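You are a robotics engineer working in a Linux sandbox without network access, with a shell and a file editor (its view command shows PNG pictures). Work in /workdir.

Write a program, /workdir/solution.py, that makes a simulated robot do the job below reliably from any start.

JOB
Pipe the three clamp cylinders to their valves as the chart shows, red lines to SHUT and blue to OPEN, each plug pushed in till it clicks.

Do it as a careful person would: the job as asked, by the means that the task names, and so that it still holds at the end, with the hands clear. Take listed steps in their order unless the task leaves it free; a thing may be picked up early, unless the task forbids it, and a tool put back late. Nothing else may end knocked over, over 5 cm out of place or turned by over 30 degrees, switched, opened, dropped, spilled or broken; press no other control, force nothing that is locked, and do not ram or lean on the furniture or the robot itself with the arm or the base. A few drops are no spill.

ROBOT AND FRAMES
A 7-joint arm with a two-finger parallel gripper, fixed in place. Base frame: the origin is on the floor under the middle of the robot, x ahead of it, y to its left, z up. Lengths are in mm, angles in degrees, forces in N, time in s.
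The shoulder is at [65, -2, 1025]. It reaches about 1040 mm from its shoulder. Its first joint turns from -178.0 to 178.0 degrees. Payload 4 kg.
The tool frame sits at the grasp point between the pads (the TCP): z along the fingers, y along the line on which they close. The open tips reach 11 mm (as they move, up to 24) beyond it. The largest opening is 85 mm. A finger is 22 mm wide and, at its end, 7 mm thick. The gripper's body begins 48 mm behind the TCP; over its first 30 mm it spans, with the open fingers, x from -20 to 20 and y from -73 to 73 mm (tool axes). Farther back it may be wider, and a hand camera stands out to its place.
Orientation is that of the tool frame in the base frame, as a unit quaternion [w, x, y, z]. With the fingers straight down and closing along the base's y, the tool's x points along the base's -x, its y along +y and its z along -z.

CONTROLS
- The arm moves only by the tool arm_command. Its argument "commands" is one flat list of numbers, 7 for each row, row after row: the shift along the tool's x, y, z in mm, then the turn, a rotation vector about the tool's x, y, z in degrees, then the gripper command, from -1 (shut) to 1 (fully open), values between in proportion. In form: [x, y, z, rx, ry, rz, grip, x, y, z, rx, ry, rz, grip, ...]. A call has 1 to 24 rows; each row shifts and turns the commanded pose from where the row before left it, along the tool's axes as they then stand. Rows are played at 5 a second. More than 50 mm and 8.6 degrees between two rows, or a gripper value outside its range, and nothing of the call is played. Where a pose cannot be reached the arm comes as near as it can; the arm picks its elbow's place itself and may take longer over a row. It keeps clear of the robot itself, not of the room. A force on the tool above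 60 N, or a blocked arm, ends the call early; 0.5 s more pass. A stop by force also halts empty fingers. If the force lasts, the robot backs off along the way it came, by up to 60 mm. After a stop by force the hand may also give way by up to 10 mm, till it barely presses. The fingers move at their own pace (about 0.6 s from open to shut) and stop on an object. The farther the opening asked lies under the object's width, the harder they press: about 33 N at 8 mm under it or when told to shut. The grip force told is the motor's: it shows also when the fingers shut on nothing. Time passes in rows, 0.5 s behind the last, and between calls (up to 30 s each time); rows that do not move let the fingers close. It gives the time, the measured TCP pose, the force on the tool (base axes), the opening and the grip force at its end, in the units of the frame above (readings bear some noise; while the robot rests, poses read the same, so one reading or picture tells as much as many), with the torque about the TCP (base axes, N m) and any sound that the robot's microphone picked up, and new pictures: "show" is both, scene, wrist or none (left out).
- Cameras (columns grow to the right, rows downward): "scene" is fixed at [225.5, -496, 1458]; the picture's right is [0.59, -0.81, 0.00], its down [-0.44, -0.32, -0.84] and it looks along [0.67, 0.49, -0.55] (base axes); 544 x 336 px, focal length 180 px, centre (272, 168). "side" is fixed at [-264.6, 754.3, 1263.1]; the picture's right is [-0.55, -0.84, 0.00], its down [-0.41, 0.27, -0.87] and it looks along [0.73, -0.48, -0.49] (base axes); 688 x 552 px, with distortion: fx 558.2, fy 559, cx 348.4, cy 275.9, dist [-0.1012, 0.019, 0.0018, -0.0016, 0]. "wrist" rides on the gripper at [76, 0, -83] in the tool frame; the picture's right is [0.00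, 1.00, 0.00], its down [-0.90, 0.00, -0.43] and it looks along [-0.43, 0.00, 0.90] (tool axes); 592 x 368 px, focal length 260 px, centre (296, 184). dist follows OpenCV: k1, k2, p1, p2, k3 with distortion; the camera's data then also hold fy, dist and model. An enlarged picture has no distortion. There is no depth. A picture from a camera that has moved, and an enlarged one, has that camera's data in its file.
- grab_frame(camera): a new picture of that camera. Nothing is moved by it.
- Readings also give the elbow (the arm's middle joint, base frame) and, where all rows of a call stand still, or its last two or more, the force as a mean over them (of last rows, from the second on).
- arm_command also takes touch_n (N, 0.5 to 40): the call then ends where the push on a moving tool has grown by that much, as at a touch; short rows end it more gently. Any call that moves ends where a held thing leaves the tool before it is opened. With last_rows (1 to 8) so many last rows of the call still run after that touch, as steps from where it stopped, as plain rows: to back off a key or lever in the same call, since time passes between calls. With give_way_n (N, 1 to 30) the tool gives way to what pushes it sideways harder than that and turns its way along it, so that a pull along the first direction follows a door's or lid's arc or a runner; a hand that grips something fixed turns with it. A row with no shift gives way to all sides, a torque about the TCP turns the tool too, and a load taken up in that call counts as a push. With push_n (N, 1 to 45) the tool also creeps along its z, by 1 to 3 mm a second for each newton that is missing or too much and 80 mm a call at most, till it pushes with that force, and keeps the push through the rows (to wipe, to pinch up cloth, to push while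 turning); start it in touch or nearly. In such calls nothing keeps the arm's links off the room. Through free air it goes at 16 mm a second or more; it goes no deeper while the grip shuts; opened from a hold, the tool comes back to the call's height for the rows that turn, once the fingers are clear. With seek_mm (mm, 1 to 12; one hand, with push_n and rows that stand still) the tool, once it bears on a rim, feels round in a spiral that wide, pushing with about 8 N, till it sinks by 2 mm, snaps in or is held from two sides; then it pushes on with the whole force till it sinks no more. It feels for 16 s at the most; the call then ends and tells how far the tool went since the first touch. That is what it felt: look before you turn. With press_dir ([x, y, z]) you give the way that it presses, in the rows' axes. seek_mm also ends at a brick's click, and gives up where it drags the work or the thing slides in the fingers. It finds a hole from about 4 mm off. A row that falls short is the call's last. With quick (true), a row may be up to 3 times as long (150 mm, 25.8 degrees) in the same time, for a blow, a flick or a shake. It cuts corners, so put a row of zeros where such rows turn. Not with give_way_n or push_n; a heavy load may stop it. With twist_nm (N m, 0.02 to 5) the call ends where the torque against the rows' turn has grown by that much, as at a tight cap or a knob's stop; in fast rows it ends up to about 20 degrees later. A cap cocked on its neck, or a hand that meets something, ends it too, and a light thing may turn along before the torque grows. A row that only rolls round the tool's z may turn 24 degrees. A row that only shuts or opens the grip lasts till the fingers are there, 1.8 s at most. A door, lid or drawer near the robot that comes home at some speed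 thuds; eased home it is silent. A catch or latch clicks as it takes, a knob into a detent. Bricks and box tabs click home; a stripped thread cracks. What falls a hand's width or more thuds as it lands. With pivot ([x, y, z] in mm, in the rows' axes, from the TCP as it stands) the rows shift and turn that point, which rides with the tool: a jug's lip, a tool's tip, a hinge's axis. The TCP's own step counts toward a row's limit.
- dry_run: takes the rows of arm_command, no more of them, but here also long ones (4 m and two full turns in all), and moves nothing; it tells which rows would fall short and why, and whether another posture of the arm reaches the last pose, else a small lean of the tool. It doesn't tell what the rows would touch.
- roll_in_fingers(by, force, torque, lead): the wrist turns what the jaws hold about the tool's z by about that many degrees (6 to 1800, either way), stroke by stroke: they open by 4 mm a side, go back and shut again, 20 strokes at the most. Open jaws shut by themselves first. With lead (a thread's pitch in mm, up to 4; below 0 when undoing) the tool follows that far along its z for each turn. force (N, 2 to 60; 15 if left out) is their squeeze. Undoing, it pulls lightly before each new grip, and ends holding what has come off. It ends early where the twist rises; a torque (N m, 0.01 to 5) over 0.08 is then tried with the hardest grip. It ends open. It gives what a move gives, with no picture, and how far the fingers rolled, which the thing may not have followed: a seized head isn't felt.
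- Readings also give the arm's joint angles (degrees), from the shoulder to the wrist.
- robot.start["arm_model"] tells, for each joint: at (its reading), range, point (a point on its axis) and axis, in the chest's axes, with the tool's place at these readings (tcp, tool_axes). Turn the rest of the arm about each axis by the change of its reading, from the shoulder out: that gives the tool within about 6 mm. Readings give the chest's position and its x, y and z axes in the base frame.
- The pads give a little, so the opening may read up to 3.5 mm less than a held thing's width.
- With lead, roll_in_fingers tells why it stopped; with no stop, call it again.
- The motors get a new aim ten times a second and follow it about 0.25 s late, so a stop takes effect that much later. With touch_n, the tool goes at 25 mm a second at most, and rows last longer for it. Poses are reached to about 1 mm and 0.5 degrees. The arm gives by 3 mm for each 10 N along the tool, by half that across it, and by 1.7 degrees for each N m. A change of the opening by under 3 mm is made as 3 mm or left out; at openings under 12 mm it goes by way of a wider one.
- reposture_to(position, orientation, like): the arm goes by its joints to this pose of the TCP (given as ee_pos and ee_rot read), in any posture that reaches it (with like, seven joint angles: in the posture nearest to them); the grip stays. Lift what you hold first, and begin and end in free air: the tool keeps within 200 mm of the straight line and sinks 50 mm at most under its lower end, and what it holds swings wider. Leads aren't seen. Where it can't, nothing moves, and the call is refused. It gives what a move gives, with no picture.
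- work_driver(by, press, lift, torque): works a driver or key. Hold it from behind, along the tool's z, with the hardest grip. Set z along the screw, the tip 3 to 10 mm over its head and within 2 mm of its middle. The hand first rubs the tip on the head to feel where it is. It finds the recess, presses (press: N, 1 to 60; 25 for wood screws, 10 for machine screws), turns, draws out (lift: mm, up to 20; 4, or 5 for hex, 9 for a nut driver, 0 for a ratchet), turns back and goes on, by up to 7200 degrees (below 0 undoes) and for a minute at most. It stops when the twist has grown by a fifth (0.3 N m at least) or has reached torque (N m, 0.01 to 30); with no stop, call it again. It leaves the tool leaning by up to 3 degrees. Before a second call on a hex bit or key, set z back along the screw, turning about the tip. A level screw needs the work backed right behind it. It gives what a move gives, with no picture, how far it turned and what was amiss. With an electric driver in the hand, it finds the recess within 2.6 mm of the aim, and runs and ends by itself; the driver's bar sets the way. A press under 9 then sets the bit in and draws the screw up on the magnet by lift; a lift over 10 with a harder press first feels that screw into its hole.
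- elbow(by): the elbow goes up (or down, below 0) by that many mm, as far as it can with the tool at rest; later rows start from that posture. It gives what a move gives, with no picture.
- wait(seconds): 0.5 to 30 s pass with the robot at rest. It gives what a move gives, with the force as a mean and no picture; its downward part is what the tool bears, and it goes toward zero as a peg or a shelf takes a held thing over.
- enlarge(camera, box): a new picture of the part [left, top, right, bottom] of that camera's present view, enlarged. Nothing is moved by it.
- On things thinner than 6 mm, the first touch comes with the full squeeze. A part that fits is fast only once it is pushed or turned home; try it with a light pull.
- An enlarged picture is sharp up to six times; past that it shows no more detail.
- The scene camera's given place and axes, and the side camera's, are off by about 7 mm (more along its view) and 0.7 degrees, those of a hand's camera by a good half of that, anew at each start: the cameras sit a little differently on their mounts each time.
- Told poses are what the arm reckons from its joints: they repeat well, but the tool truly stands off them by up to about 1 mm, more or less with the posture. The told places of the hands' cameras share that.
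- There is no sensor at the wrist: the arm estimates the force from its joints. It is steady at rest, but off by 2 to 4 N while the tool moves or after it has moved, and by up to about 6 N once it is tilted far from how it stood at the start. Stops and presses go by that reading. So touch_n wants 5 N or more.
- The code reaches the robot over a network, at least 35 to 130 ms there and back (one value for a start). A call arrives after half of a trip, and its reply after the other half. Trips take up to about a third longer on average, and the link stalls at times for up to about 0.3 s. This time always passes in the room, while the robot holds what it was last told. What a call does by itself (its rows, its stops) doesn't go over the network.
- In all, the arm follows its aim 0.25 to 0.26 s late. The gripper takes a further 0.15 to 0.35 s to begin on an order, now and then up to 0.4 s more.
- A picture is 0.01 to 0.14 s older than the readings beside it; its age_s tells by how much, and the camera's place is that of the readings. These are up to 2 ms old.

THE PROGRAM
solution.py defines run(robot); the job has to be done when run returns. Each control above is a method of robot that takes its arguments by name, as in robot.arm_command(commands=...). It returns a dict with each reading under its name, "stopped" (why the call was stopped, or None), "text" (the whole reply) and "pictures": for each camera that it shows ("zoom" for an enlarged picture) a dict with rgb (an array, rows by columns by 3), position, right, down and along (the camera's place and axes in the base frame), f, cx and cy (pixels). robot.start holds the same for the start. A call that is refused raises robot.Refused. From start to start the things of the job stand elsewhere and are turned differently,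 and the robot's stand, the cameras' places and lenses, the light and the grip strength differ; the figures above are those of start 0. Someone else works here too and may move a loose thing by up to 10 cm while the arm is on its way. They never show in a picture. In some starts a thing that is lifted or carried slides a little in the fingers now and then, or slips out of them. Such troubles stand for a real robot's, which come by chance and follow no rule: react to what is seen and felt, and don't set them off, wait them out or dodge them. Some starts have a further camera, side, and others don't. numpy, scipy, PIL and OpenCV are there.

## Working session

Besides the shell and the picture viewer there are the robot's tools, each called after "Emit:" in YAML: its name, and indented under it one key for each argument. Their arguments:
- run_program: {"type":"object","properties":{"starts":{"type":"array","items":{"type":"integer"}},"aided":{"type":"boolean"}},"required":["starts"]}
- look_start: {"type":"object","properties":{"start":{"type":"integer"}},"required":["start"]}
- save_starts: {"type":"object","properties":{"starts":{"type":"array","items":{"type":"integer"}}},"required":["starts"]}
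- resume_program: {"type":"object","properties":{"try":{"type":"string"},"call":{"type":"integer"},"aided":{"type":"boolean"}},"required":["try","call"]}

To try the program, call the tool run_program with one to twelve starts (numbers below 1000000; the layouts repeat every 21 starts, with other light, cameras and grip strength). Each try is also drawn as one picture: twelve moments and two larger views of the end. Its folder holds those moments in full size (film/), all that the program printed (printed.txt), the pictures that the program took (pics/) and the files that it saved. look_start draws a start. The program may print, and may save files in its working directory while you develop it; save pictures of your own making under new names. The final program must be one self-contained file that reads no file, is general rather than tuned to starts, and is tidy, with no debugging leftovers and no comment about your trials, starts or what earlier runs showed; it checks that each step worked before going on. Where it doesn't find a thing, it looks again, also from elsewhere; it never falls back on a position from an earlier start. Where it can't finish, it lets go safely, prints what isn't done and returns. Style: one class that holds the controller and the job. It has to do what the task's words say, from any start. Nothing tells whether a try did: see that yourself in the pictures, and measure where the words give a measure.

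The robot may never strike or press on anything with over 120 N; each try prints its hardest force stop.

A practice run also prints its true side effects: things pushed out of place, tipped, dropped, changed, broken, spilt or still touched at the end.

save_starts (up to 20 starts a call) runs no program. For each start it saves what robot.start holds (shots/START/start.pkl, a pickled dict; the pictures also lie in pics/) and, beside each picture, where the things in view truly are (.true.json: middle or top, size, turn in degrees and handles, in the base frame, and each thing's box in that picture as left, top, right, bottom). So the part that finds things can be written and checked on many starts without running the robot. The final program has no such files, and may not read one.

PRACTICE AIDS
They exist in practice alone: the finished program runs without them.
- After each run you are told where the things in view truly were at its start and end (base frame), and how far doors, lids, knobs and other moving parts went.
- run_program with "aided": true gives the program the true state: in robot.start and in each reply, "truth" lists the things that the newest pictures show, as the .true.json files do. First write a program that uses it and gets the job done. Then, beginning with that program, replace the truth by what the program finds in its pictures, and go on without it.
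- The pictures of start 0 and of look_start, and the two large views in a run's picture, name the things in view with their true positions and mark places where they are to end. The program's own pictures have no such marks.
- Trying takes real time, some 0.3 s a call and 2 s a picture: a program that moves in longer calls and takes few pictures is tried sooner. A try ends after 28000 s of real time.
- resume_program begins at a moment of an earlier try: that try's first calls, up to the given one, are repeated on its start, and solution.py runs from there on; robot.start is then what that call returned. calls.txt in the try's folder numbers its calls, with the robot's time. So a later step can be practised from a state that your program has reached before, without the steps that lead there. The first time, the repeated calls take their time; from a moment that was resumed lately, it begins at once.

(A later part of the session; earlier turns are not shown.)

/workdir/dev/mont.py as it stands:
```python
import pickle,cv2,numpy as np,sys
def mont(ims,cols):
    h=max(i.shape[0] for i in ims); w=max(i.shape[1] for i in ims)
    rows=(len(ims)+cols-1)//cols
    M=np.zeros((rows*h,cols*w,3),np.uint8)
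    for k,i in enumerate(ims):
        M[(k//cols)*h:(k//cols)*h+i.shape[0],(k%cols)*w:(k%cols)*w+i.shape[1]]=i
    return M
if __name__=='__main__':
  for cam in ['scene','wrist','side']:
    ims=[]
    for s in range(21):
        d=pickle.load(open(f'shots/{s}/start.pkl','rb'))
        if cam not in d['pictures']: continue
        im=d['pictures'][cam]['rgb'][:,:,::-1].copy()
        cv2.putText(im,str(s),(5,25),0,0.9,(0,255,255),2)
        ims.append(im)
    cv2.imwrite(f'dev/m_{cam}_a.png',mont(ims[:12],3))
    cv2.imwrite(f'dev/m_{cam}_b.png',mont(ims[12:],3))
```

View /workdir/dev/v.png

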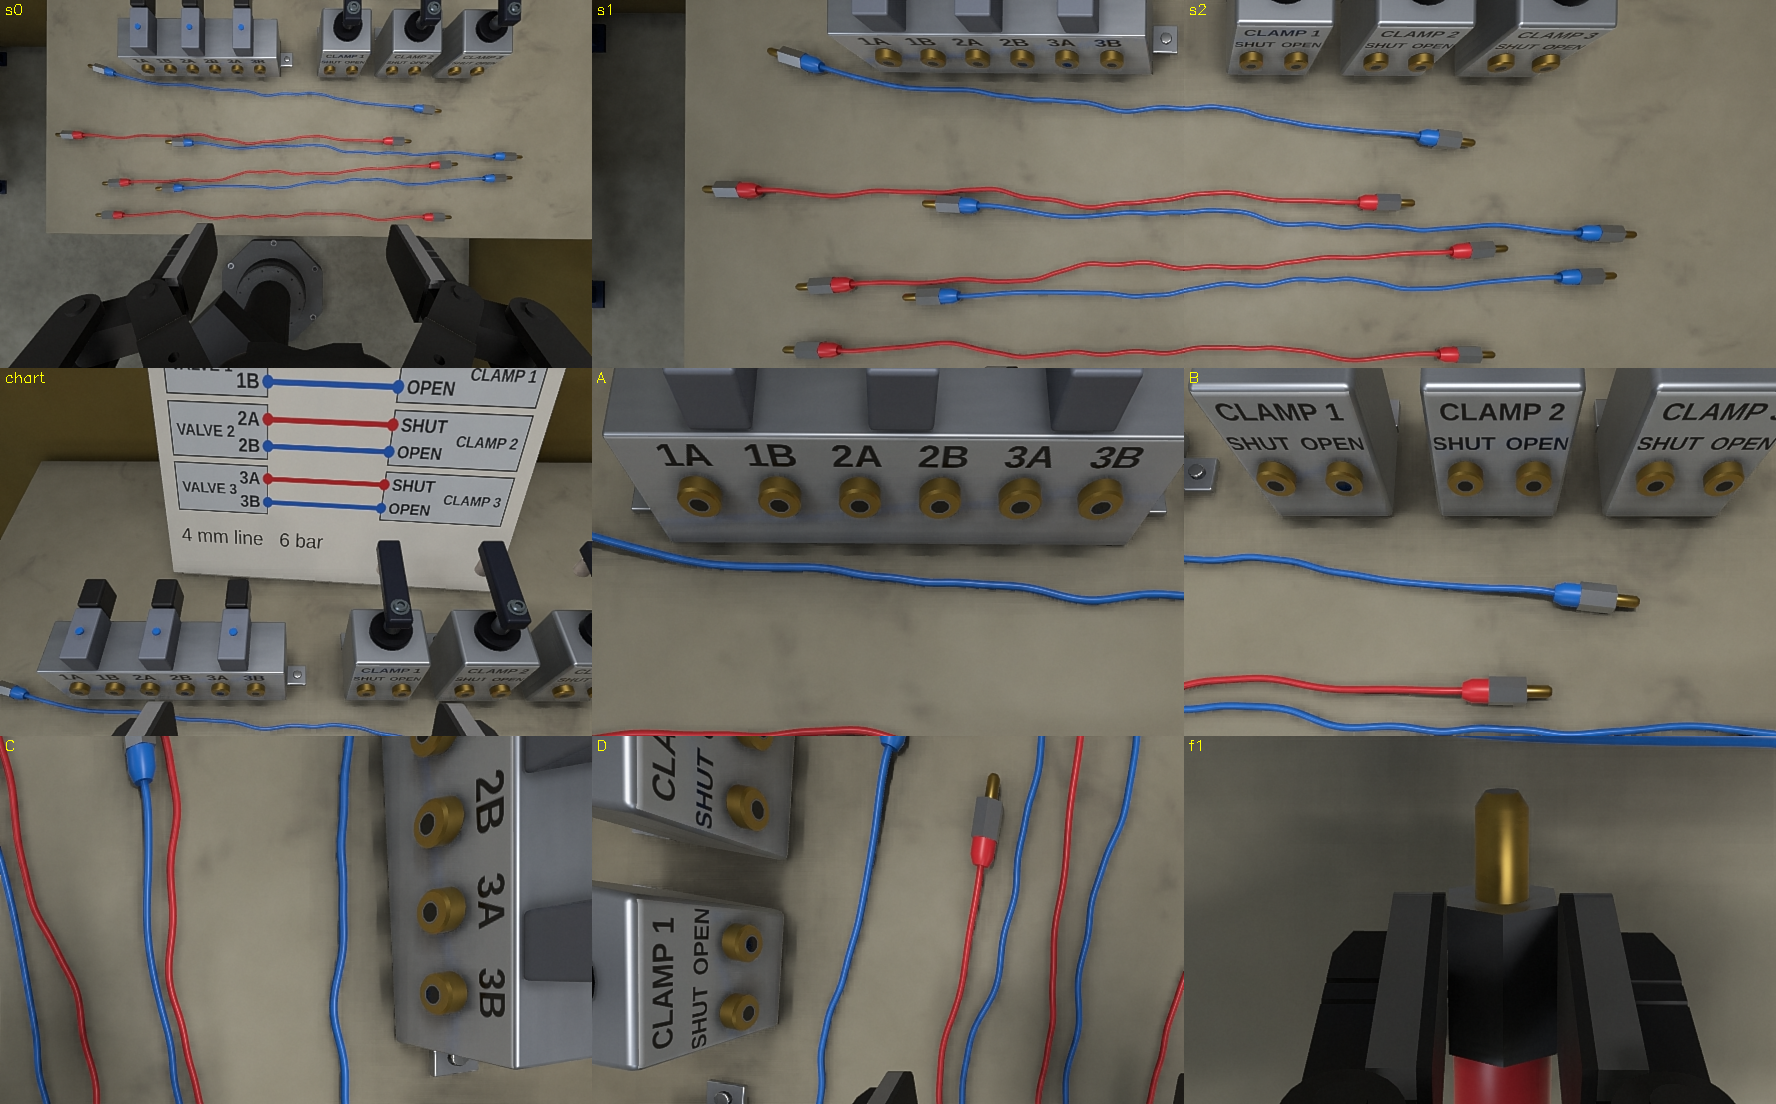

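View /workdir/start0/pics/000_side.png

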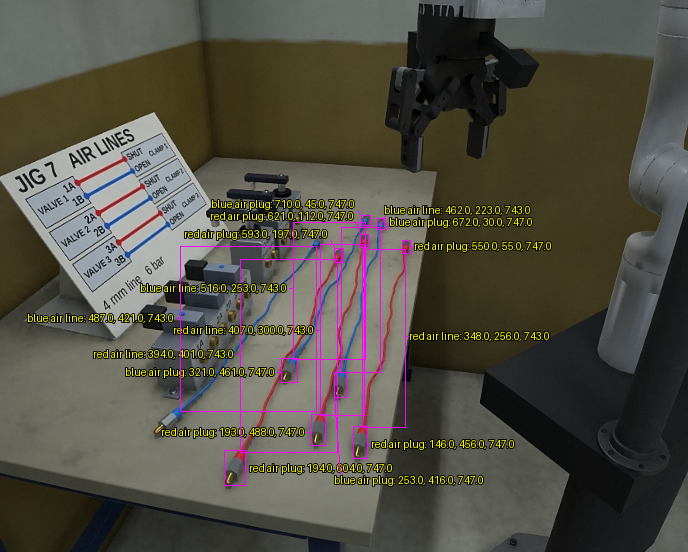

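```bash
cd /workdir; cat > dev/t5.py <<'E'
import pickle,json,glob,numpy as np
np.set_printoptions(suppress=True,precision=0,linewidth=200)
for s in range(21):
    d=pickle.load(open(f'shots/{s}/start.pkl','rb'))
    T=[]
    for f in glob.glob(f'shots/{s}/pics/*.true.json'): 
        t=json.load(open(f))['things']
        if len(t)>len(T): T=t
    c=np.mean([t['centre'] for t in T if 'line' in t['name']],0)
    yaw=np.median([t['yaw'] for t in T if 'plug' in t['name']])
    print(s,np.array(d['ee_pos']),d['ee_rot'],np.array(d['joint angles']),'c',c,'az',round(np.degrees(np.arctan2(c[1],c[0]-60))),'r',round(np.hypot(c[1],c[0]-60)),'yaw',yaw,list(d['pictures']), np.array(d['chest position']))
E
python3 dev/t5.py; python3 - <<'E'
import pickle
d=pickle.load(open('/workdir/shots/0/start.pkl','rb')); print(d.keys()); print(d['arm_model']); print({k:v for k,v in d['pictures']['wrist'].items() if k!='rgb'})
E
```

```text
0 [ 160.  340. 1094.] [0.0, 0.0, 1.0, 0.0] [ 73.   6.  -0.  92.   0.  83. 106.] c [436. 309. 743.] az 39 r 486 yaw 45.0 ['scene', 'wrist', 'side'] [   0.    0. 1025.]
1 [ 382.  256. 1086.] [0.0, 0.001, 1.0, 0.0] [ 26.  15. -17.  83.   4.  83. 138.] c [512. 230. 744.] az 27 r 508 yaw 45.0 ['scene', 'wrist', 'side'] [   0.   -0. 1025.]
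2 [ 241.  289. 1113.] [0.0, 0.0, 1.0, 0.0] [ 56.   4.  -1.  90.   0.  86. 122.] c [510.  91. 743.] az 11 r 459 yaw 45.0 ['scene', 'wrist', 'side'] [   0.   -0. 1025.]
3 [  75.  370. 1105.] [0.001, 0.0, 1.0, 0.0] [86.  8. -2. 87.  0. 85. 92.] c [500. 250. 743.] az 30 r 506 yaw 46.0 ['scene', 'wrist', 'side'] [  -0.   -0. 1025.]
4 [ 437.   87. 1119.] [0.0, -0.001, 1.0, 0.0] [-37.  27. -80.  80.  26.  94. 140.] c [509. 224. 743.] az 26 r 502 yaw 44.0 ['scene', 'wrist', 'side'] [  -0.   -0. 1025.]
5 [ 438.  140. 1099.] [0.0, 0.0, 1.0, 0.0] [-24.  24. -67.  81.  22.  89. 138.] c [535. 217. 743.] az 25 r 522 yaw 45.0 ['scene', 'wrist', 'side'] [  -0.    0. 1025.]
6 [ 418.  102. 1130.] [0.001, 0.0, 1.0, 0.0] [-37.  23. -80.  81.  23.  94. 140.] c [492. 217. 743.] az 27 r 483 yaw 44.0 ['scene', 'wrist', 'side'] [   0.   -0. 1025.]
7 [ 140.  438. 1047.] [0.0, 0.0, 1.0, 0.0] [76. 19. -5. 83.  2. 78. 99.] c [542. 230. 743.] az 25 r 534 yaw 45.0 ['scene', 'wrist', 'side'] [   0.   -0. 1025.]
8 [ 442.   37. 1064.] [0.0, 0.001, 1.0, 0.0] [129. -39.  82.  93.  38.  92. 133.] c [458. 238. 743.] az 31 r 463 yaw 43.0 ['scene', 'wrist', 'side'] [  -0.   -0. 1025.]
9 [ 435. -270. 1101.] [0.0, 0.0, 1.0, 0.0] [ -18.   21.   29.   72.  -10.   89. -135.] c [ 263. -411.  743.] az -64 r 459 yaw -44.0 ['scene', 'wrist', 'side'] [   0.   -0. 1025.]
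10 [ 420.  186. 1093.] [0.0, 0.0, 1.0, 0.0] [  4.  15. -31.  82.   8.  84. 145.] c [444. 158. 743.] az 22 r 416 yaw 46.0 ['scene', 'wrist', 'side'] [   0.    0. 1025.]
11 [ 392.  153. 1022.] [0.0, 0.0, 1.0, 0.0] [-12.  14. -46.  99.  11.  71. 144.] c [511. 230. 743.] az 27 r 506 yaw 43.5 ['scene', 'wrist', 'side'] [   0.   -0. 1025.]
12 [ 439.  321. 1042.] [0.0, 0.001, 1.0, 0.0] [ 38.  26.  -4.  73.   2.  81. 138.] c [494. 270. 743.] az 32 r 511 yaw 47.0 ['scene', 'wrist', 'side'] [  -0.   -0. 1025.]
13 [ 517.  -71. 1050.] [-0.001, 0.001, 1.0, 0.0] [  12.   23.   32.   80.  -12.   81. -160.] c [517. 162. 743.] az 20 r 485 yaw 43.0 ['scene', 'wrist', 'side'] [  -0.   -0. 1025.]
14 [ 494.  -15. 1052.] [0.0, 0.001, 1.0, 0.0] [-45.  48. -94.  83.  48.  98. 138.] c [468. 203. 743.] az 26 r 456 yaw 46.0 ['scene', 'wrist', 'side'] [   0.   -0. 1025.]
15 [ 334.  315. 1049.] [0.001, -0.001, 1.0, 0.0] [ 49.  15.   0.  88.  -0.  77. 131.] c [ 573. -110.  743.] az -12 r 525 yaw 1.0 ['scene', 'wrist', 'side'] [  -0.    0. 1025.]
16 [ 399.  234. 1113.] [0.0, 0.0, 1.0, 0.0] [ 26.  14. -12.  78.   3.  88. 143.] c [404. 199. 743.] az 30 r 397 yaw 43.5 ['scene', 'wrist', 'side'] [   0.    0. 1025.]
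17 [ 148.  437. 1037.] [0.001, 0.0, 1.0, 0.0] [ 78.  20.  -0.  84.   0.  76. 101.] c [511. 167. 743.] az 20 r 481 yaw 45.0 ['scene', 'wrist', 'side'] [  -0.    0. 1025.]
18 [ 405.  197. 1110.] [0.0, 0.0, 1.0, 0.0] [  1.  15. -38.  81.   9.  87. 141.] c [450. 291. 743.] az 37 r 487 yaw 44.0 ['scene', 'wrist', 'side'] [  -0.   -0. 1025.]
19 [ 296.  231. 1124.] [0.0, 0.0, 1.0, 0.0] [ 43.   2.  -1.  90.   0.  88. 136.] c [364. 250. 743.] az 39 r 393 yaw 47.0 ['scene', 'wrist', 'side'] [  -0.   -0. 1024.]
20 [ 450.   94. 1113.] [0.0, 0.0, 1.0, 0.0] [-32.  25. -71.  79.  24.  92. 143.] c [ 426. -175.  743.] az -26 r 406 yaw 0.0 ['scene', 'wrist', 'side'] [   0.    0. 1025.]
dict_keys(['stopped', 'text', 'clock', 'ee_pos', 'ee_rot', 'wrist_force', 'moment', 'grip_width', 'gripper_force', 'joint angles', 'elbow', 'chest position', 'chest axes', 'pictures', 'arm_model'])
{'at': [73.18, 5.89, -0.28, 91.48, 0.01, 82.62, 106.53], 'range': [[-175.0, 175.0], [-126.0, 126.0], [-175.0, 175.0], [2.0, 145.0], [-175.0, 175.0], [-117.0, 117.0], [-175.0, 175.0]], 'point': [[60.0, 0.0, -128.4], [65.1, -1.6, 0.0], [77.5, 17.3, 209.3], [77.6, 39.7, 418.5], [130.4, 239.7, 391.8], [160.1, 340.5, 378.2], [159.9, 340.6, 210.8]], 'axis': [[0.0, 0.0, 1.0], [-0.9572, 0.2894, 0.0], [-0.0297, -0.0982, -0.9947], [-0.9586, 0.2847, 0.0005], [-0.2823, -0.9507, 0.1282], [-0.9586, 0.2847, 0.0003], [0.0002, -0.0003, 1.0]], 'slides': [False, False, False, False, False, False, False], 'tcp': [159.9, 340.6, 68.7], 'tool_axes': [[-1.0, 0.0001, 0.0002], [0.0001, 1.0, 0.0003], [-0.0002, 0.0003, -1.0]]}
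{'position': array([  84.1,  341. , 1177.6]), 'right': array([ 3.e-04,  1.e+00, -5.e-04]), 'down': array([ 9.029e-01, -1.000e-04,  4.299e-01]), 'along': array([ 4.299e-01, -6.000e-04, -9.029e-01]), 'f': 260.2, 'cx': 296.0, 'cy': 184.0, 'age_s': 0.051}
```

View /workdir/dev/m_wrist_a.png

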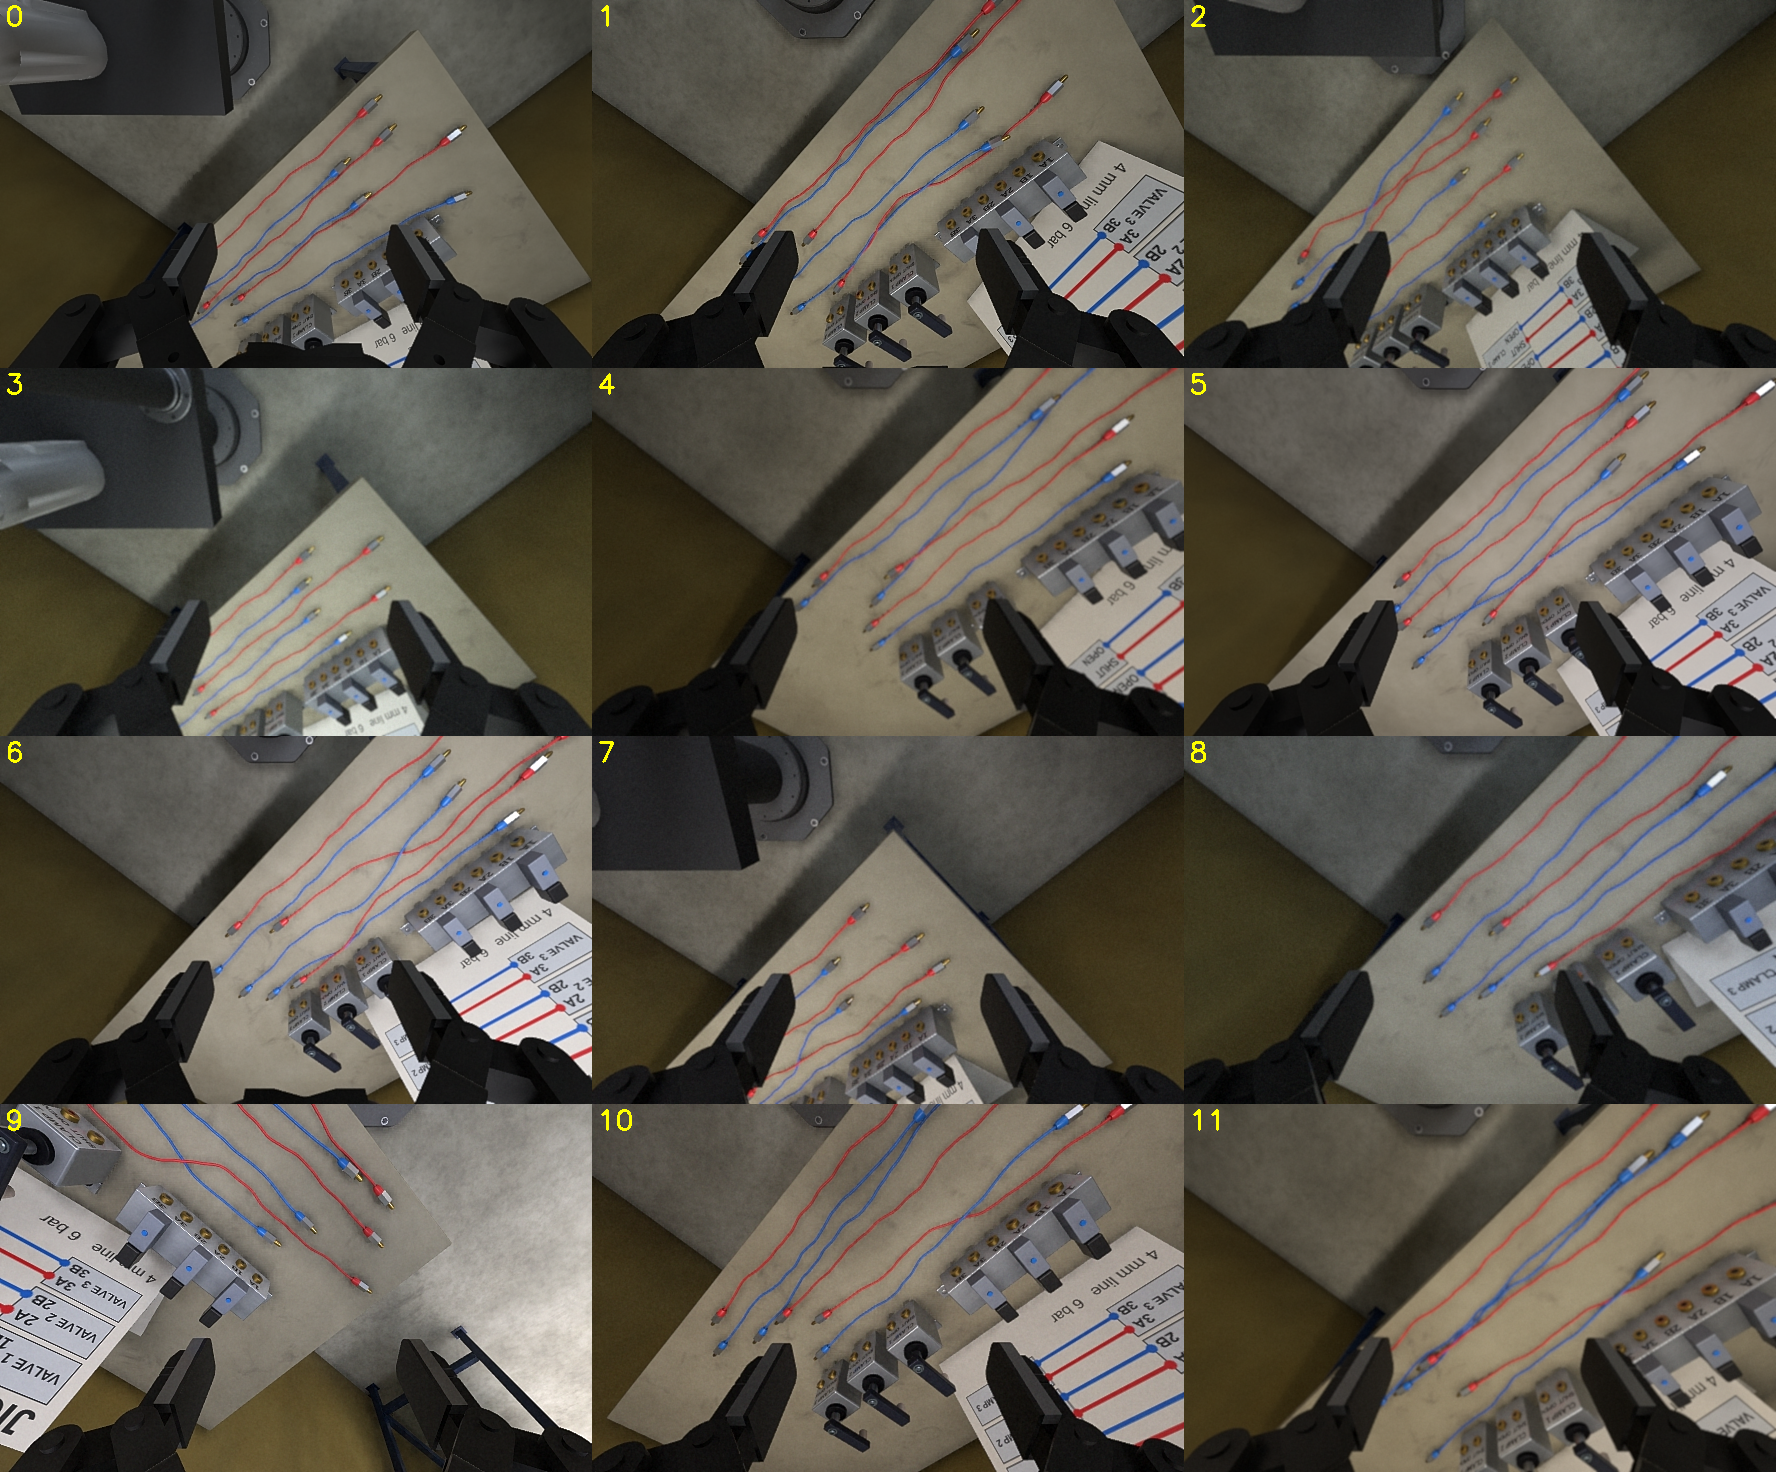

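```bash
mkdir -p /workdir/dev/parts; cd /workdir; cat > dev/parts/00_head.py <<'E'
"""Pipe three clamp cylinders to their valves with six push-in air lines.

The hand camera finds the twelve ports and is calibrated on them.  Then, again and again, the
bench is surveyed from above, the lines are traced from plug to plug, and one plug is either
made free to be gripped or carried to its port, pushed home and tried with a light pull.

Lengths are in mm, angles in degrees, forces in N.  A heading is an angle about the upright.
"""
from itertools import combinations, product
from types import SimpleNamespace as Record

import cv2
import numpy as np
from scipy.ndimage import map_coordinates
from scipy.optimize import least_squares, linear_sum_assignment, minimize
from scipy.spatial import cKDTree
from scipy.spatial.transform import Rotation

# The chart, in the order in which the valve ports and the clamp ports stand from left to right.
CHART = (("1A", "clamp 1 SHUT", "red"), ("1B", "clamp 1 OPEN", "blue"),
         ("2A", "clamp 2 SHUT", "red"), ("2B", "clamp 2 OPEN", "blue"),
         ("3A", "clamp 3 SHUT", "red"), ("3B", "clamp 3 OPEN", "blue"))

# The parts.
PORT_PITCH = 35.0       # between the ports of one block
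PORT_HEIGHT = 40.0      # of a port's axis over the bench
COLLAR = 8.0            # a port's collar stands out this far from its block
PLUG_HALF = 24.0        # from a plug's middle to its nose, and to its tail
PLUG_WIDTH = 16.0
PLUG_AXIS = 7.0         # height of a lying plug's axis
SEATED = 13.0           # a seated plug's middle is this far in front of the collar
HOSE_LENGTH = 535.0

# The hand.
FINGER_REACH = 23.5     # of the nearly shut fingers beyond the TCP
FINGER_HALF = 11.0
TILT = 15.0             # the fingers lean this far toward the nose of the plug they hold
CLEAR_ROWS = 222        # picture rows above the open fingers

UP = np.array([0.0, 0.0, 1.0])


def unit(vector):
    return vector / np.linalg.norm(vector)


def wrap(angle):
    return (angle + 180.0) % 360.0 - 180.0


def ahead(heading):
    return np.array([np.cos(np.radians(heading)), np.sin(np.radians(heading)), 0.0])


def heading_of(vector):
    return float(np.degrees(np.arctan2(vector[1], vector[0])))


def tool_axes(heading, tilt):
    """Tool axes as columns: the camera toward the heading, the fingers leaning that way."""
    cos, sin = np.cos(np.radians(tilt)), np.sin(np.radians(tilt))
    x, z = ahead(heading) * cos + UP * sin, ahead(heading) * sin - UP * cos
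    return np.column_stack([x, np.cross(z, x), z])


def disc(radius):
    return cv2.getStructuringElement(cv2.MORPH_ELLIPSE, (2 * radius + 1, 2 * radius + 1))


def sample(image, points):
    """Values of an image at (column, row) points, zero outside it."""
    return map_coordinates(image, [points[..., 1], points[..., 0]], order=1)


def tints(rgb, bench):
    """How red, blue and brassy each pixel is (0 to 1), with the bench's colour taken as grey."""
    image = cv2.GaussianBlur(rgb.astype(np.float32), (0, 0), 0.6) * np.float32(bench.mean() / bench)
    r, g, b = np.moveaxis(image, 2, 0)
    total = r + g + b + 30
    red = (r - g - np.abs(g - b)) / total
    blue = (b - r) / total
    brass = (g - b - 1.5 * np.maximum(0, r - g - 0.9 * (g - b))) / total
    return np.clip(np.dstack([(red - 0.03) / 0.2, (blue - 0.13) / 0.2, (brass - 0.02) / 0.12]), 0, 1)

E
cat > dev/t6.py <<'E'
import sys; sys.path.insert(0,'dev')
exec(open('dev/parts/00_head.py').read())
from mont import mont
import pickle
L=lambda s,n:pickle.load(open(f'runs/010_start{s}/{n}.pkl','rb'))['pic']
ims=[]
for s in [3,4,8,11]:
  t=np.median(L(s,'s0')['rgb'][80:220,60:540].reshape(-1,3),0); print(t)
  for n in ['s0','s1','D']:
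    o=tints(L(s,n)['rgb'],t)[...,[1,2,0]]*255
    ims+=[o.astype(np.uint8)]
cv2.imwrite('dev/v.png',mont(ims,3))
E
python3 dev/t6.py
```

```text
[171. 169. 150.]
[126. 115.  96.]
[115. 113. 108.]
[153. 137. 112.]
```

View /workdir/dev/v.png

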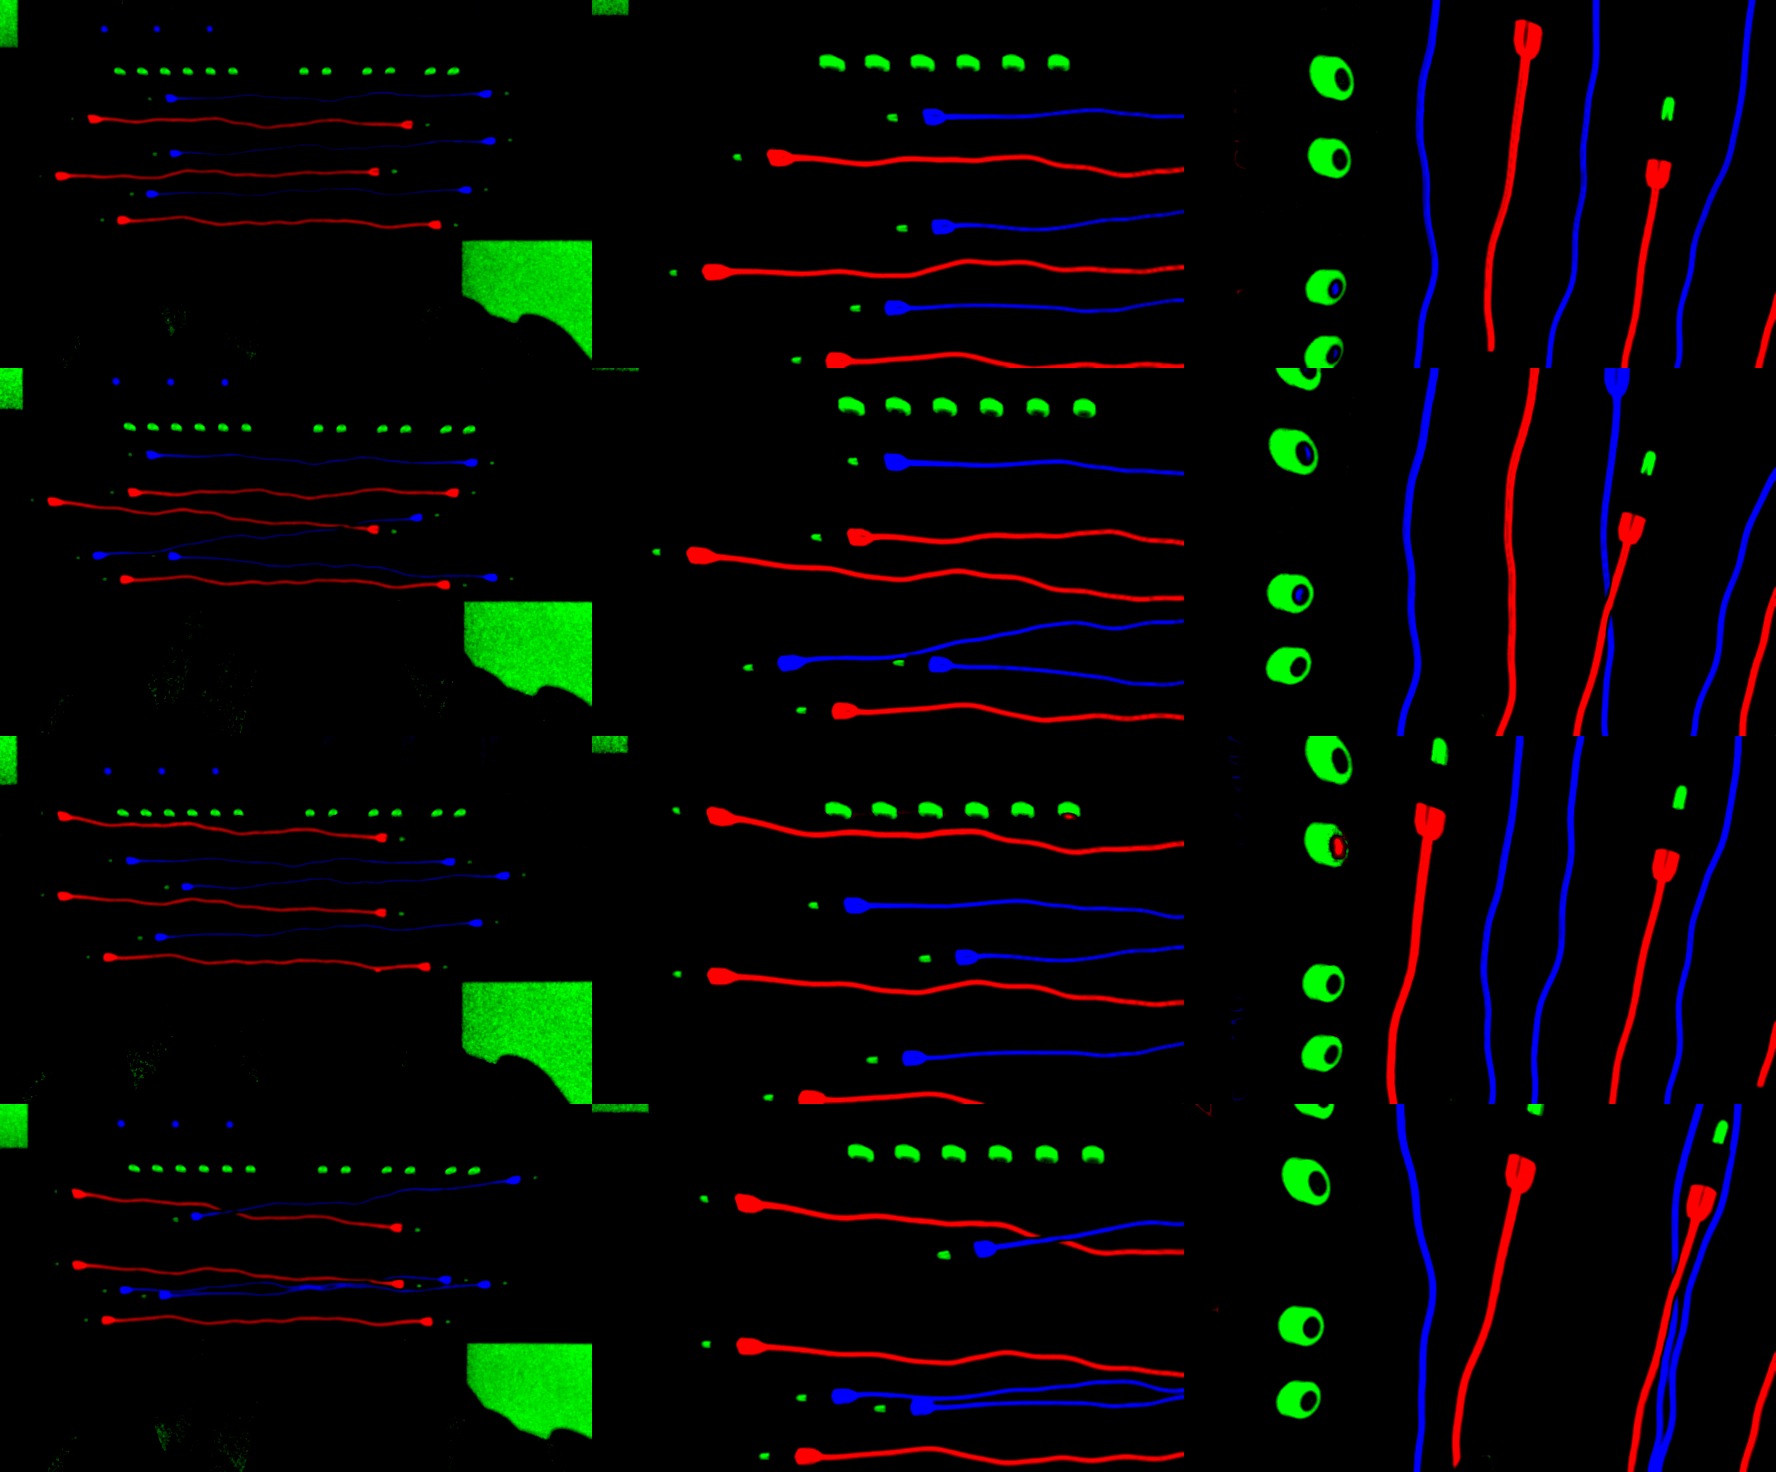

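```bash
cd /workdir; sed -n '/^def run/,$p' runs/006_start0/solution.py; cut -c1-230 runs/006_start0/printed.txt | head -50; sed -n '/^def run/,$p' runs/007_start0/solution.py; cut -c1-230 runs/007_start0/printed.txt | head -40
```

```text
def run(robot):
    b=B(robot)
    u=unit([1,1,0]); v=unit([-1,1,0]); c=np.array([425,286,740.])
    CAM=np.array([76,0,-84.])
    R=tool_rot(45,25); b.repo(c+Z*350-R@CAM,R)
    P=np.array([194,604,747.]); yaw=134
    R=tool_rot(yaw,15); G=P+head(yaw)*1-R[:,2]*19.5
    b.move(G+Z*40,R,g=-0.4,still=2)
    b.move(G+Z*10,R,still=2)
    b.move(G-Z*15,R,step=2,touch_n=6)
    b.move(b.pos+Z*1.5,R,still=2); b.grip(0); b.held(); b.ext('c4',P)
    b.move(b.cp+Z*60,R); b.held(); b.grab('d1',box=[222,170,370,262]); b.ext('d2',b.pos)
    port=c+u*161+v*231+Z*40
    R=tool_rot(45,15); 
    b.move(port-u*60-R[:,2]*19.5+Z*30,R); b.held()
    b.move(port-u*35-R[:,2]*19.5,R,still=2); b.held(); b.grab('f0'); b.grab('f1',box=[222,170,370,262]); b.grab('f2','side',[160,310,280,400])
    p=b.cp
    for k in range(1,12): b.move(p-u*k*2,R,still=1)
    for k in range(1,6): b.move(p-u*22+Z*k*0.5,R,still=1)
    for k in range(1,6): b.move(p-u*22+Z*2.5+v*k*0.5,R,still=1)
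like [ 34.    6.   -0.  119.1  -9.1  30.6  17.8] 1.5017166749395802e-12
repo [402.1 261.9 982.1] err [ 0.7 -0.5  0.3] 0.1 F [-2.4, -0.3, -0.8] w 85.3 0.0 t 5.3 [ 35   6   2 119  -9  31  18]  
move [197.4 601.2 805.4] err [ 0.6  0.1 -0.4] 0.16 F [0.4, 2.3, -1.4] w 25.2 0.0 t 9.3 [ 58  53 -23  76   7  47  58]  
move [197.5 600.9 775.5] err [ 0.7 -0.2 -0.3] 0.14 F [-1.2, 2.5, -0.2] w 25.2 0.0 t 10.5 [ 59  56 -23  76   7  43  58]  
move [197.5 601.4 766.2] err [ 0.7  0.3 15.4] 0.14 F [1.0, 1.4, 2.6] w 25.2 0.3 t 12.6 [ 59  57 -22  76   8  42  58] stopped in row 8: the force on the tool changed by as much as was asked; the commanded pose now lies on the row's
move [196.9 600.8 766.9] err [-0.6 -0.6 -0.8] 0.14 F [0.4, 2.3, 1.3] w 25.2 0.1 t 13.8 [ 59  56 -22  77   8  42  58]  
grip [196.9 600.8 766.9] err None None F [0.5, 2.5, 1.3] w 16.0 32.5 t 15.0 [ 59  56 -22  77   8  42  58]  
  truth [193.0, 604.0, 747.0] 44.0 90 [737.0, 758.0] in tool [-0.3 -0.6 20.5]
move [197.2 600.5 827.9] err [-0.3 -0.9  0.2] 0.18 F [-2.0, 0.9, -2.0] w 16.0 32.5 t 16.2 [ 58  51 -24  75   7  49  58]  
  truth [194.0, 604.0, 808.0] 44.0 90 [797.0, 818.0] in tool [-0.6  0.2 20.4]
move [329.1 517.4 828.8] err [-0.4  0.2 -0. ] 0.13 F [-0.2, 1.4, -0.4] w 16.4 32.7 t 19.8 [ 73  41  13  92  -6  33 -14]  
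  truth [333.0, 521.0, 809.0] -44.0 90 [799.0, 820.0] in tool [-0.   0.2 20.5]
move [346.6 534.7 798.8] err [-0.6 -0.2 -0. ] 0.27 F [-0.9, 0.8, 0.3] w 16.0 32.7 t 21.3 [ 71  46  12  88  -7  32 -13]  
  truth [350.0, 538.0, 779.0] -44.0 90 [768.0, 789.0] in tool [-0.6  0.1 20.3]
move [345.1 533.5 799.1] err [-0.7  0.   0.3] 0.27 F [-0.4, 1.0, -0.9] w 16.0 33.0 t 22.7 [ 71  46  12  88  -7  32 -14]  
move [343.2 532.5 799.1] err [-1.2  0.5  0.3] 0.27 F [0.3, 1.3, -0.5] w 16.0 32.7 t 23.7 [ 72  46  12  89  -7  32 -14]  
move [342.3 530.5 799.3] err [-0.6 -0.1  0.5] 0.27 F [0.5, 2.4, -0.2] w 16.0 32.7 t 24.7 [ 72  46  12  89  -7  31 -14]  
move [340.6 529.5 799. ] err [-0.9  0.3  0.2] 0.27 F [0.9, 2.3, 1.0] w 16.0 32.7 t 25.7 [ 72  46  12  90  -7  31 -14]  
move [339.4 528.3 799. ] err [-0.7  0.5  0.2] 0.27 F [0.7, 3.8, 1.8] w 16.0 32.8 t 26.7 [ 72  46  12  90  -7  31 -14]  
move [338.3 527.1 798.5] err [-0.4  0.7 -0.3] 0.27 F [-0.4, 2.7, 1.4] w 16.0 32.9 t 27.7 [ 72  45  12  90  -7  31 -14]  
move [337.4 525.2 798.8] err [ 0.1  0.2 -0. ] 0.27 F [-0.8, 2.9, 2.0] w 16.0 32.6 t 28.7 [ 72  45  12  91  -7  30 -14]  
move [335.8 524.  798.7] err [-0.1  0.4 -0.1] 0.27 F [-0.4, 2.9, 2.2] w 16.0 33.0 t 29.7 [ 72  45  12  91  -7  30 -14]  
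move [334.1 523.3 798.8] err [-0.4  1.2 -0. ] 0.27 F [0.1, 2.6, 1.9] w 16.0 32.6 t 30.7 [ 72  45  12  92  -7  30 -14]  
move [333.1 521.3 798.9] err [0.1 0.6 0.1] 0.27 F [0.3, 2.5, 1.9] w 16.0 32.5 t 31.7 [ 72  45  12  92  -7  30 -14]  
move [331.3 519.9 799. ] err [-0.3  0.6  0.2] 0.27 F [1.2, 2.5, 1.6] w 16.0 32.9 t 32.7 [ 72  44  12  92  -7  30 -14]  
move [331.5 520.1 799.9] err [-0.1  0.8  0.6] 0.27 F [1.6, 2.3, 1.3] w 16.0 32.5 t 33.7 [ 72  44  12  92  -7  30 -14]  
move [331.4 520.  799.7] err [-0.2  0.7 -0.1] 0.27 F [1.6, 2.3, 1.3] w 16.0 33.3 t 34.7 [ 72  44  12  92  -7  30 -14]  
move [331.5 520.4 800.7] err [-0.1  1.1  0.4] 0.27 F [2.1, 1.5, 0.7] w 16.0 33.1 t 35.7 [ 72  44  12  92  -7  30 -14]  
move [331.4 520.3 800.6] err [-0.2  1.  -0.2] 0.27 F [2.2, 1.6, 0.6] w 16.0 33.3 t 36.7 [ 72  44  12  92  -7  30 -14]  
move [330.7 519.6 801.8] err [-0.9  0.3  0.5] 0.27 F [2.3, 2.4, 0.3] w 16.0 33.5 t 37.7 [ 72  44  12  93  -7  30 -14]  
move [330.7 519.5 801.6] err [-0.6 -0.2  0.3] 0.27 F [2.3, 2.3, 0.3] w 16.0 33.6 t 38.7 [ 72  44  12  93  -7  30 -14]  
move [330.  520.3 801.4] err [-0.9  0.3  0.1] 0.27 F [1.9, 2.2, -0.6] w 16.0 32.4 t 39.7 [ 73  44  12  92  -7  30 -14]  
move [330.  520.3 801.4] err [-0.6 -0.1  0.1] 0.27 F [1.7, 2.3, -0.5] w 16.0 32.3 t 40.7 [ 73  44  12  92  -7  30 -14]  
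move [329.5 521.3 801.5] err [-0.7  0.6  0.2] 0.27 F [2.0, 2.2, -0.5] w 16.0 32.7 t 41.6 [ 73  44  12  92  -7  30 -14]  
move [329.4 521.2 801.5] err [-0.5  0.1  0.2] 0.27 F [1.7, 2.1, -0.5] w 16.0 32.4 t 42.6 [ 73  44  12  92  -7  30 -14]  
def run(robot):
    b=B(robot); b.g=-1; b.last=robot.arm_command(commands=[0]*6+[-1]); b.log('s')
    u=unit([1,1,0]); v=unit([-1,1,0]); c=np.array([425,286,740.])
    port=c+u*161+v*231+Z*40
    R=tool_rot(45,15); b.cp=port-u*35-R[:,2]*19.5; b.cR=R
    p=b.cp+Z*1+v*1.4
    b.move(p+u*6,R,still=1)
    for k in np.arange(9,32,1.5):
        r=b.move(p+u*k,R,still=2); print('    along',round((b.pos-p)@u,1),'cmd',k,'F',round(np.array(r['mean force'])@u,1))
        if k in (12,18): b.grab(f'g{k}','side',[160,310,280,400])
        if 'click' in r['text'] or np.linalg.norm(r['wrist_force'])>22: print(r['text'],list(r)); break
    b.held()
    b.grab('h0',box=[222,170,370,262]); b.grab('h1','side',[160,310,280,400])
    b.move(b.pos-u*2,R,still=2)
    b.move(b.cp-u*2,R,still=2)
    b.move(b.pos,R,still=2)
    b.grip(24); b.grab('h2',box=[222,170,370,262]); b.move(b.cp-R[:,2]*60,R); b.grab('h3'); b.grab('h4','side',[160,310,280,400]); b.held()
s [346.6 534.7 798.9] err None None F [-0.9, 0.9, 0.1] w 16.0 33.2 t 22.5 [ 71  46  12  88  -7  32 -13]  
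move [349.8 540.4 800. ] err [-0.6  0.3  0.2] 0.24 F [0.6, 1.2, 0.0] w 16.0 33.2 t 23.5 [ 71  47  12  86  -7  33 -14]  
move [352.1 542.4 799.8] err [-0.5  0.2 -0. ] 0.27 F [-0.1, 1.8, 1.6] w 16.0 33.0 t 24.7 [ 71  47  12  86  -7  33 -13]  
    along 8.8 cmd 9.0 F 1.2
move [352.9 543.6 799.9] err [-0.7  0.3  0.1] 0.27 F [0.6, 2.0, 2.1] w 16.0 33.0 t 25.9 [ 71  47  12  86  -7  34 -13]  
    along 10.2 cmd 10.5 F 1.8
move [353.8 544.7 799.9] err [-0.9  0.4  0.1] 0.27 F [0.5, 2.9, 1.1] w 16.0 32.6 t 27.1 [ 71  48  12  85  -7  34 -13]  
    along 11.6 cmd 12.0 F 2.3
move [354.3 545.2 799.9] err [-1.4 -0.2  0.1] 0.24 F [-1.1, 1.8, 1.9] w 16.0 32.4 t 28.4 [ 71  48  12  85  -7  34 -13]  
    along 12.3 cmd 13.5 F 0.8
move [354.8 545.7 800.1] err [-2.  -0.8  0.3] 0.34 F [-2.6, 0.5, 1.7] w 16.0 33.1 t 29.6 [ 71  48  12  85  -7  34 -13]  
    along 13.0 cmd 15.0 F -1.3
move [355.3 546.2 800.2] err [-2.6 -1.3  0.4] 0.38 F [-3.7, -0.2, 3.2] w 16.0 32.7 t 30.8 [ 70  48  12  84  -7  34 -13]  
    along 13.8 cmd 16.5 F -2.7
move [355.8 546.4 800.1] err [-3.1 -2.2  0.3] 0.49 F [-4.0, -0.7, 3.4] w 16.0 32.6 t 32.0 [ 70  48  12  84  -7  35 -13]  
    along 14.2 cmd 18.0 F -3.4
move [357.5 548.2 800.1] err [-2.5 -1.4  0.3] 0.38 F [-3.3, -0.1, 1.9] w 16.0 33.3 t 33.3 [ 70  48  12  84  -7  35 -13]  
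    along 16.7 cmd 19.5 F -2.1
move [357.8 548.6 800.1] err [-3.2 -2.1  0.3] 0.49 F [-4.2, -1.2, 1.9] w 16.0 32.9 t 34.5 [ 70  48  12  84  -7  35 -13]  
    along 17.2 cmd 21.0 F -3.6
move [358.3 549.1 800.1] err [-3.8 -2.7  0.3] 0.49 F [-5.1, -3.5, 2.5] w 16.0 32.0 t 35.7 [ 70  48  12  83  -7  35 -13]  
    along 17.9 cmd 22.5 F -6.0
move [358.6 549.6 800.2] err [-4.6 -3.2  0.4] 0.56 F [-5.9, -5.7, 3.4] w 16.0 32.6 t 36.9 [ 70  48  12  83  -7  36 -13]  
    along 18.5 cmd 24.0 F -8.2
move [358.9 549.7 800.1] err [-5.3 -4.2  0.3] 0.61 F [-6.7, -6.9, 4.0] w 16.0 32.6 t 38.1 [ 70  48  12  83  -7  36 -13]  
    along 18.8 cmd 25.5 F -9.7
move [359.1 550.  800.1] err [-6.2 -5.   0.3] 0.75 F [-7.7, -8.0, 4.8] w 16.0 33.7 t 39.3 [ 70  49  12  82  -7  36 -13]  
    along 19.1 cmd 27.0 F -11.2
move [359.4 550.5 800.1] err [-6.9 -5.5  0.3] 0.84 F [-8.4, -8.5, 5.6] w 16.0 32.4 t 40.5 [ 70  49  12  82  -7  36 -13]  
    along 19.7 cmd 28.5 F -12.2
move [361.  552.  800.2] err [-6.4 -5.1  0.4] 0.72 F [-8.1, -8.8, 6.3] w 16.0 33.1 t 41.7 [ 70  49  12  82  -7  37 -13]  
    along 21.9 cmd 30.0 F -12.3
move [361.1 552.1 800.3] err [-7.4 -6.   0.5] 1.05 F [-9.9, -11.1, 6.0] w 16.0 32.5 t 42.9 [ 70  49  12  81  -7  37 -13]  
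    along 22.0 cmd 31.5 F -14.9
  truth [364.0, 555.0, 780.0] -46.0 89 [769.0, 791.0] in tool [-0.9 -0.1 20.7]
move [360.8 551.8 799.9] err [ 1.1  1.1 -0.4] 0.35 F [2.7, 2.4, -2.5] w 16.0 33.0 t 44.4 [ 71  48  13  83  -8  35 -12]  
move [360.7 551.7 799.8] err [ 2.4  2.4 -0.5] 0.5 F [4.9, 5.1, -3.6] w 16.0 33.0 t 45.6 [ 71  48  13  84  -8  34 -12]  
move [360.8 551.7 799.9] err [0.1 0.  0.1] 0.35 F [2.5, 2.0, -1.3] w 16.0 32.4 t 46.8 [ 71  48  13  83  -8  35 -12]  
grip [359.8 551.1 799.9] err None None F [3.0, 1.3, -1.1] w 23.5 0.1 t 48.0 [ 71  48  13  83  -8  35 -12]  
move [348.1 540.5 857.4] err [-1.6 -0.2 -0.4] 0.29 F [-1.2, 2.7, 0.6] w 23.5 0.0 t 49.2 [ 72  42  14  84  -7  40 -13]  
```

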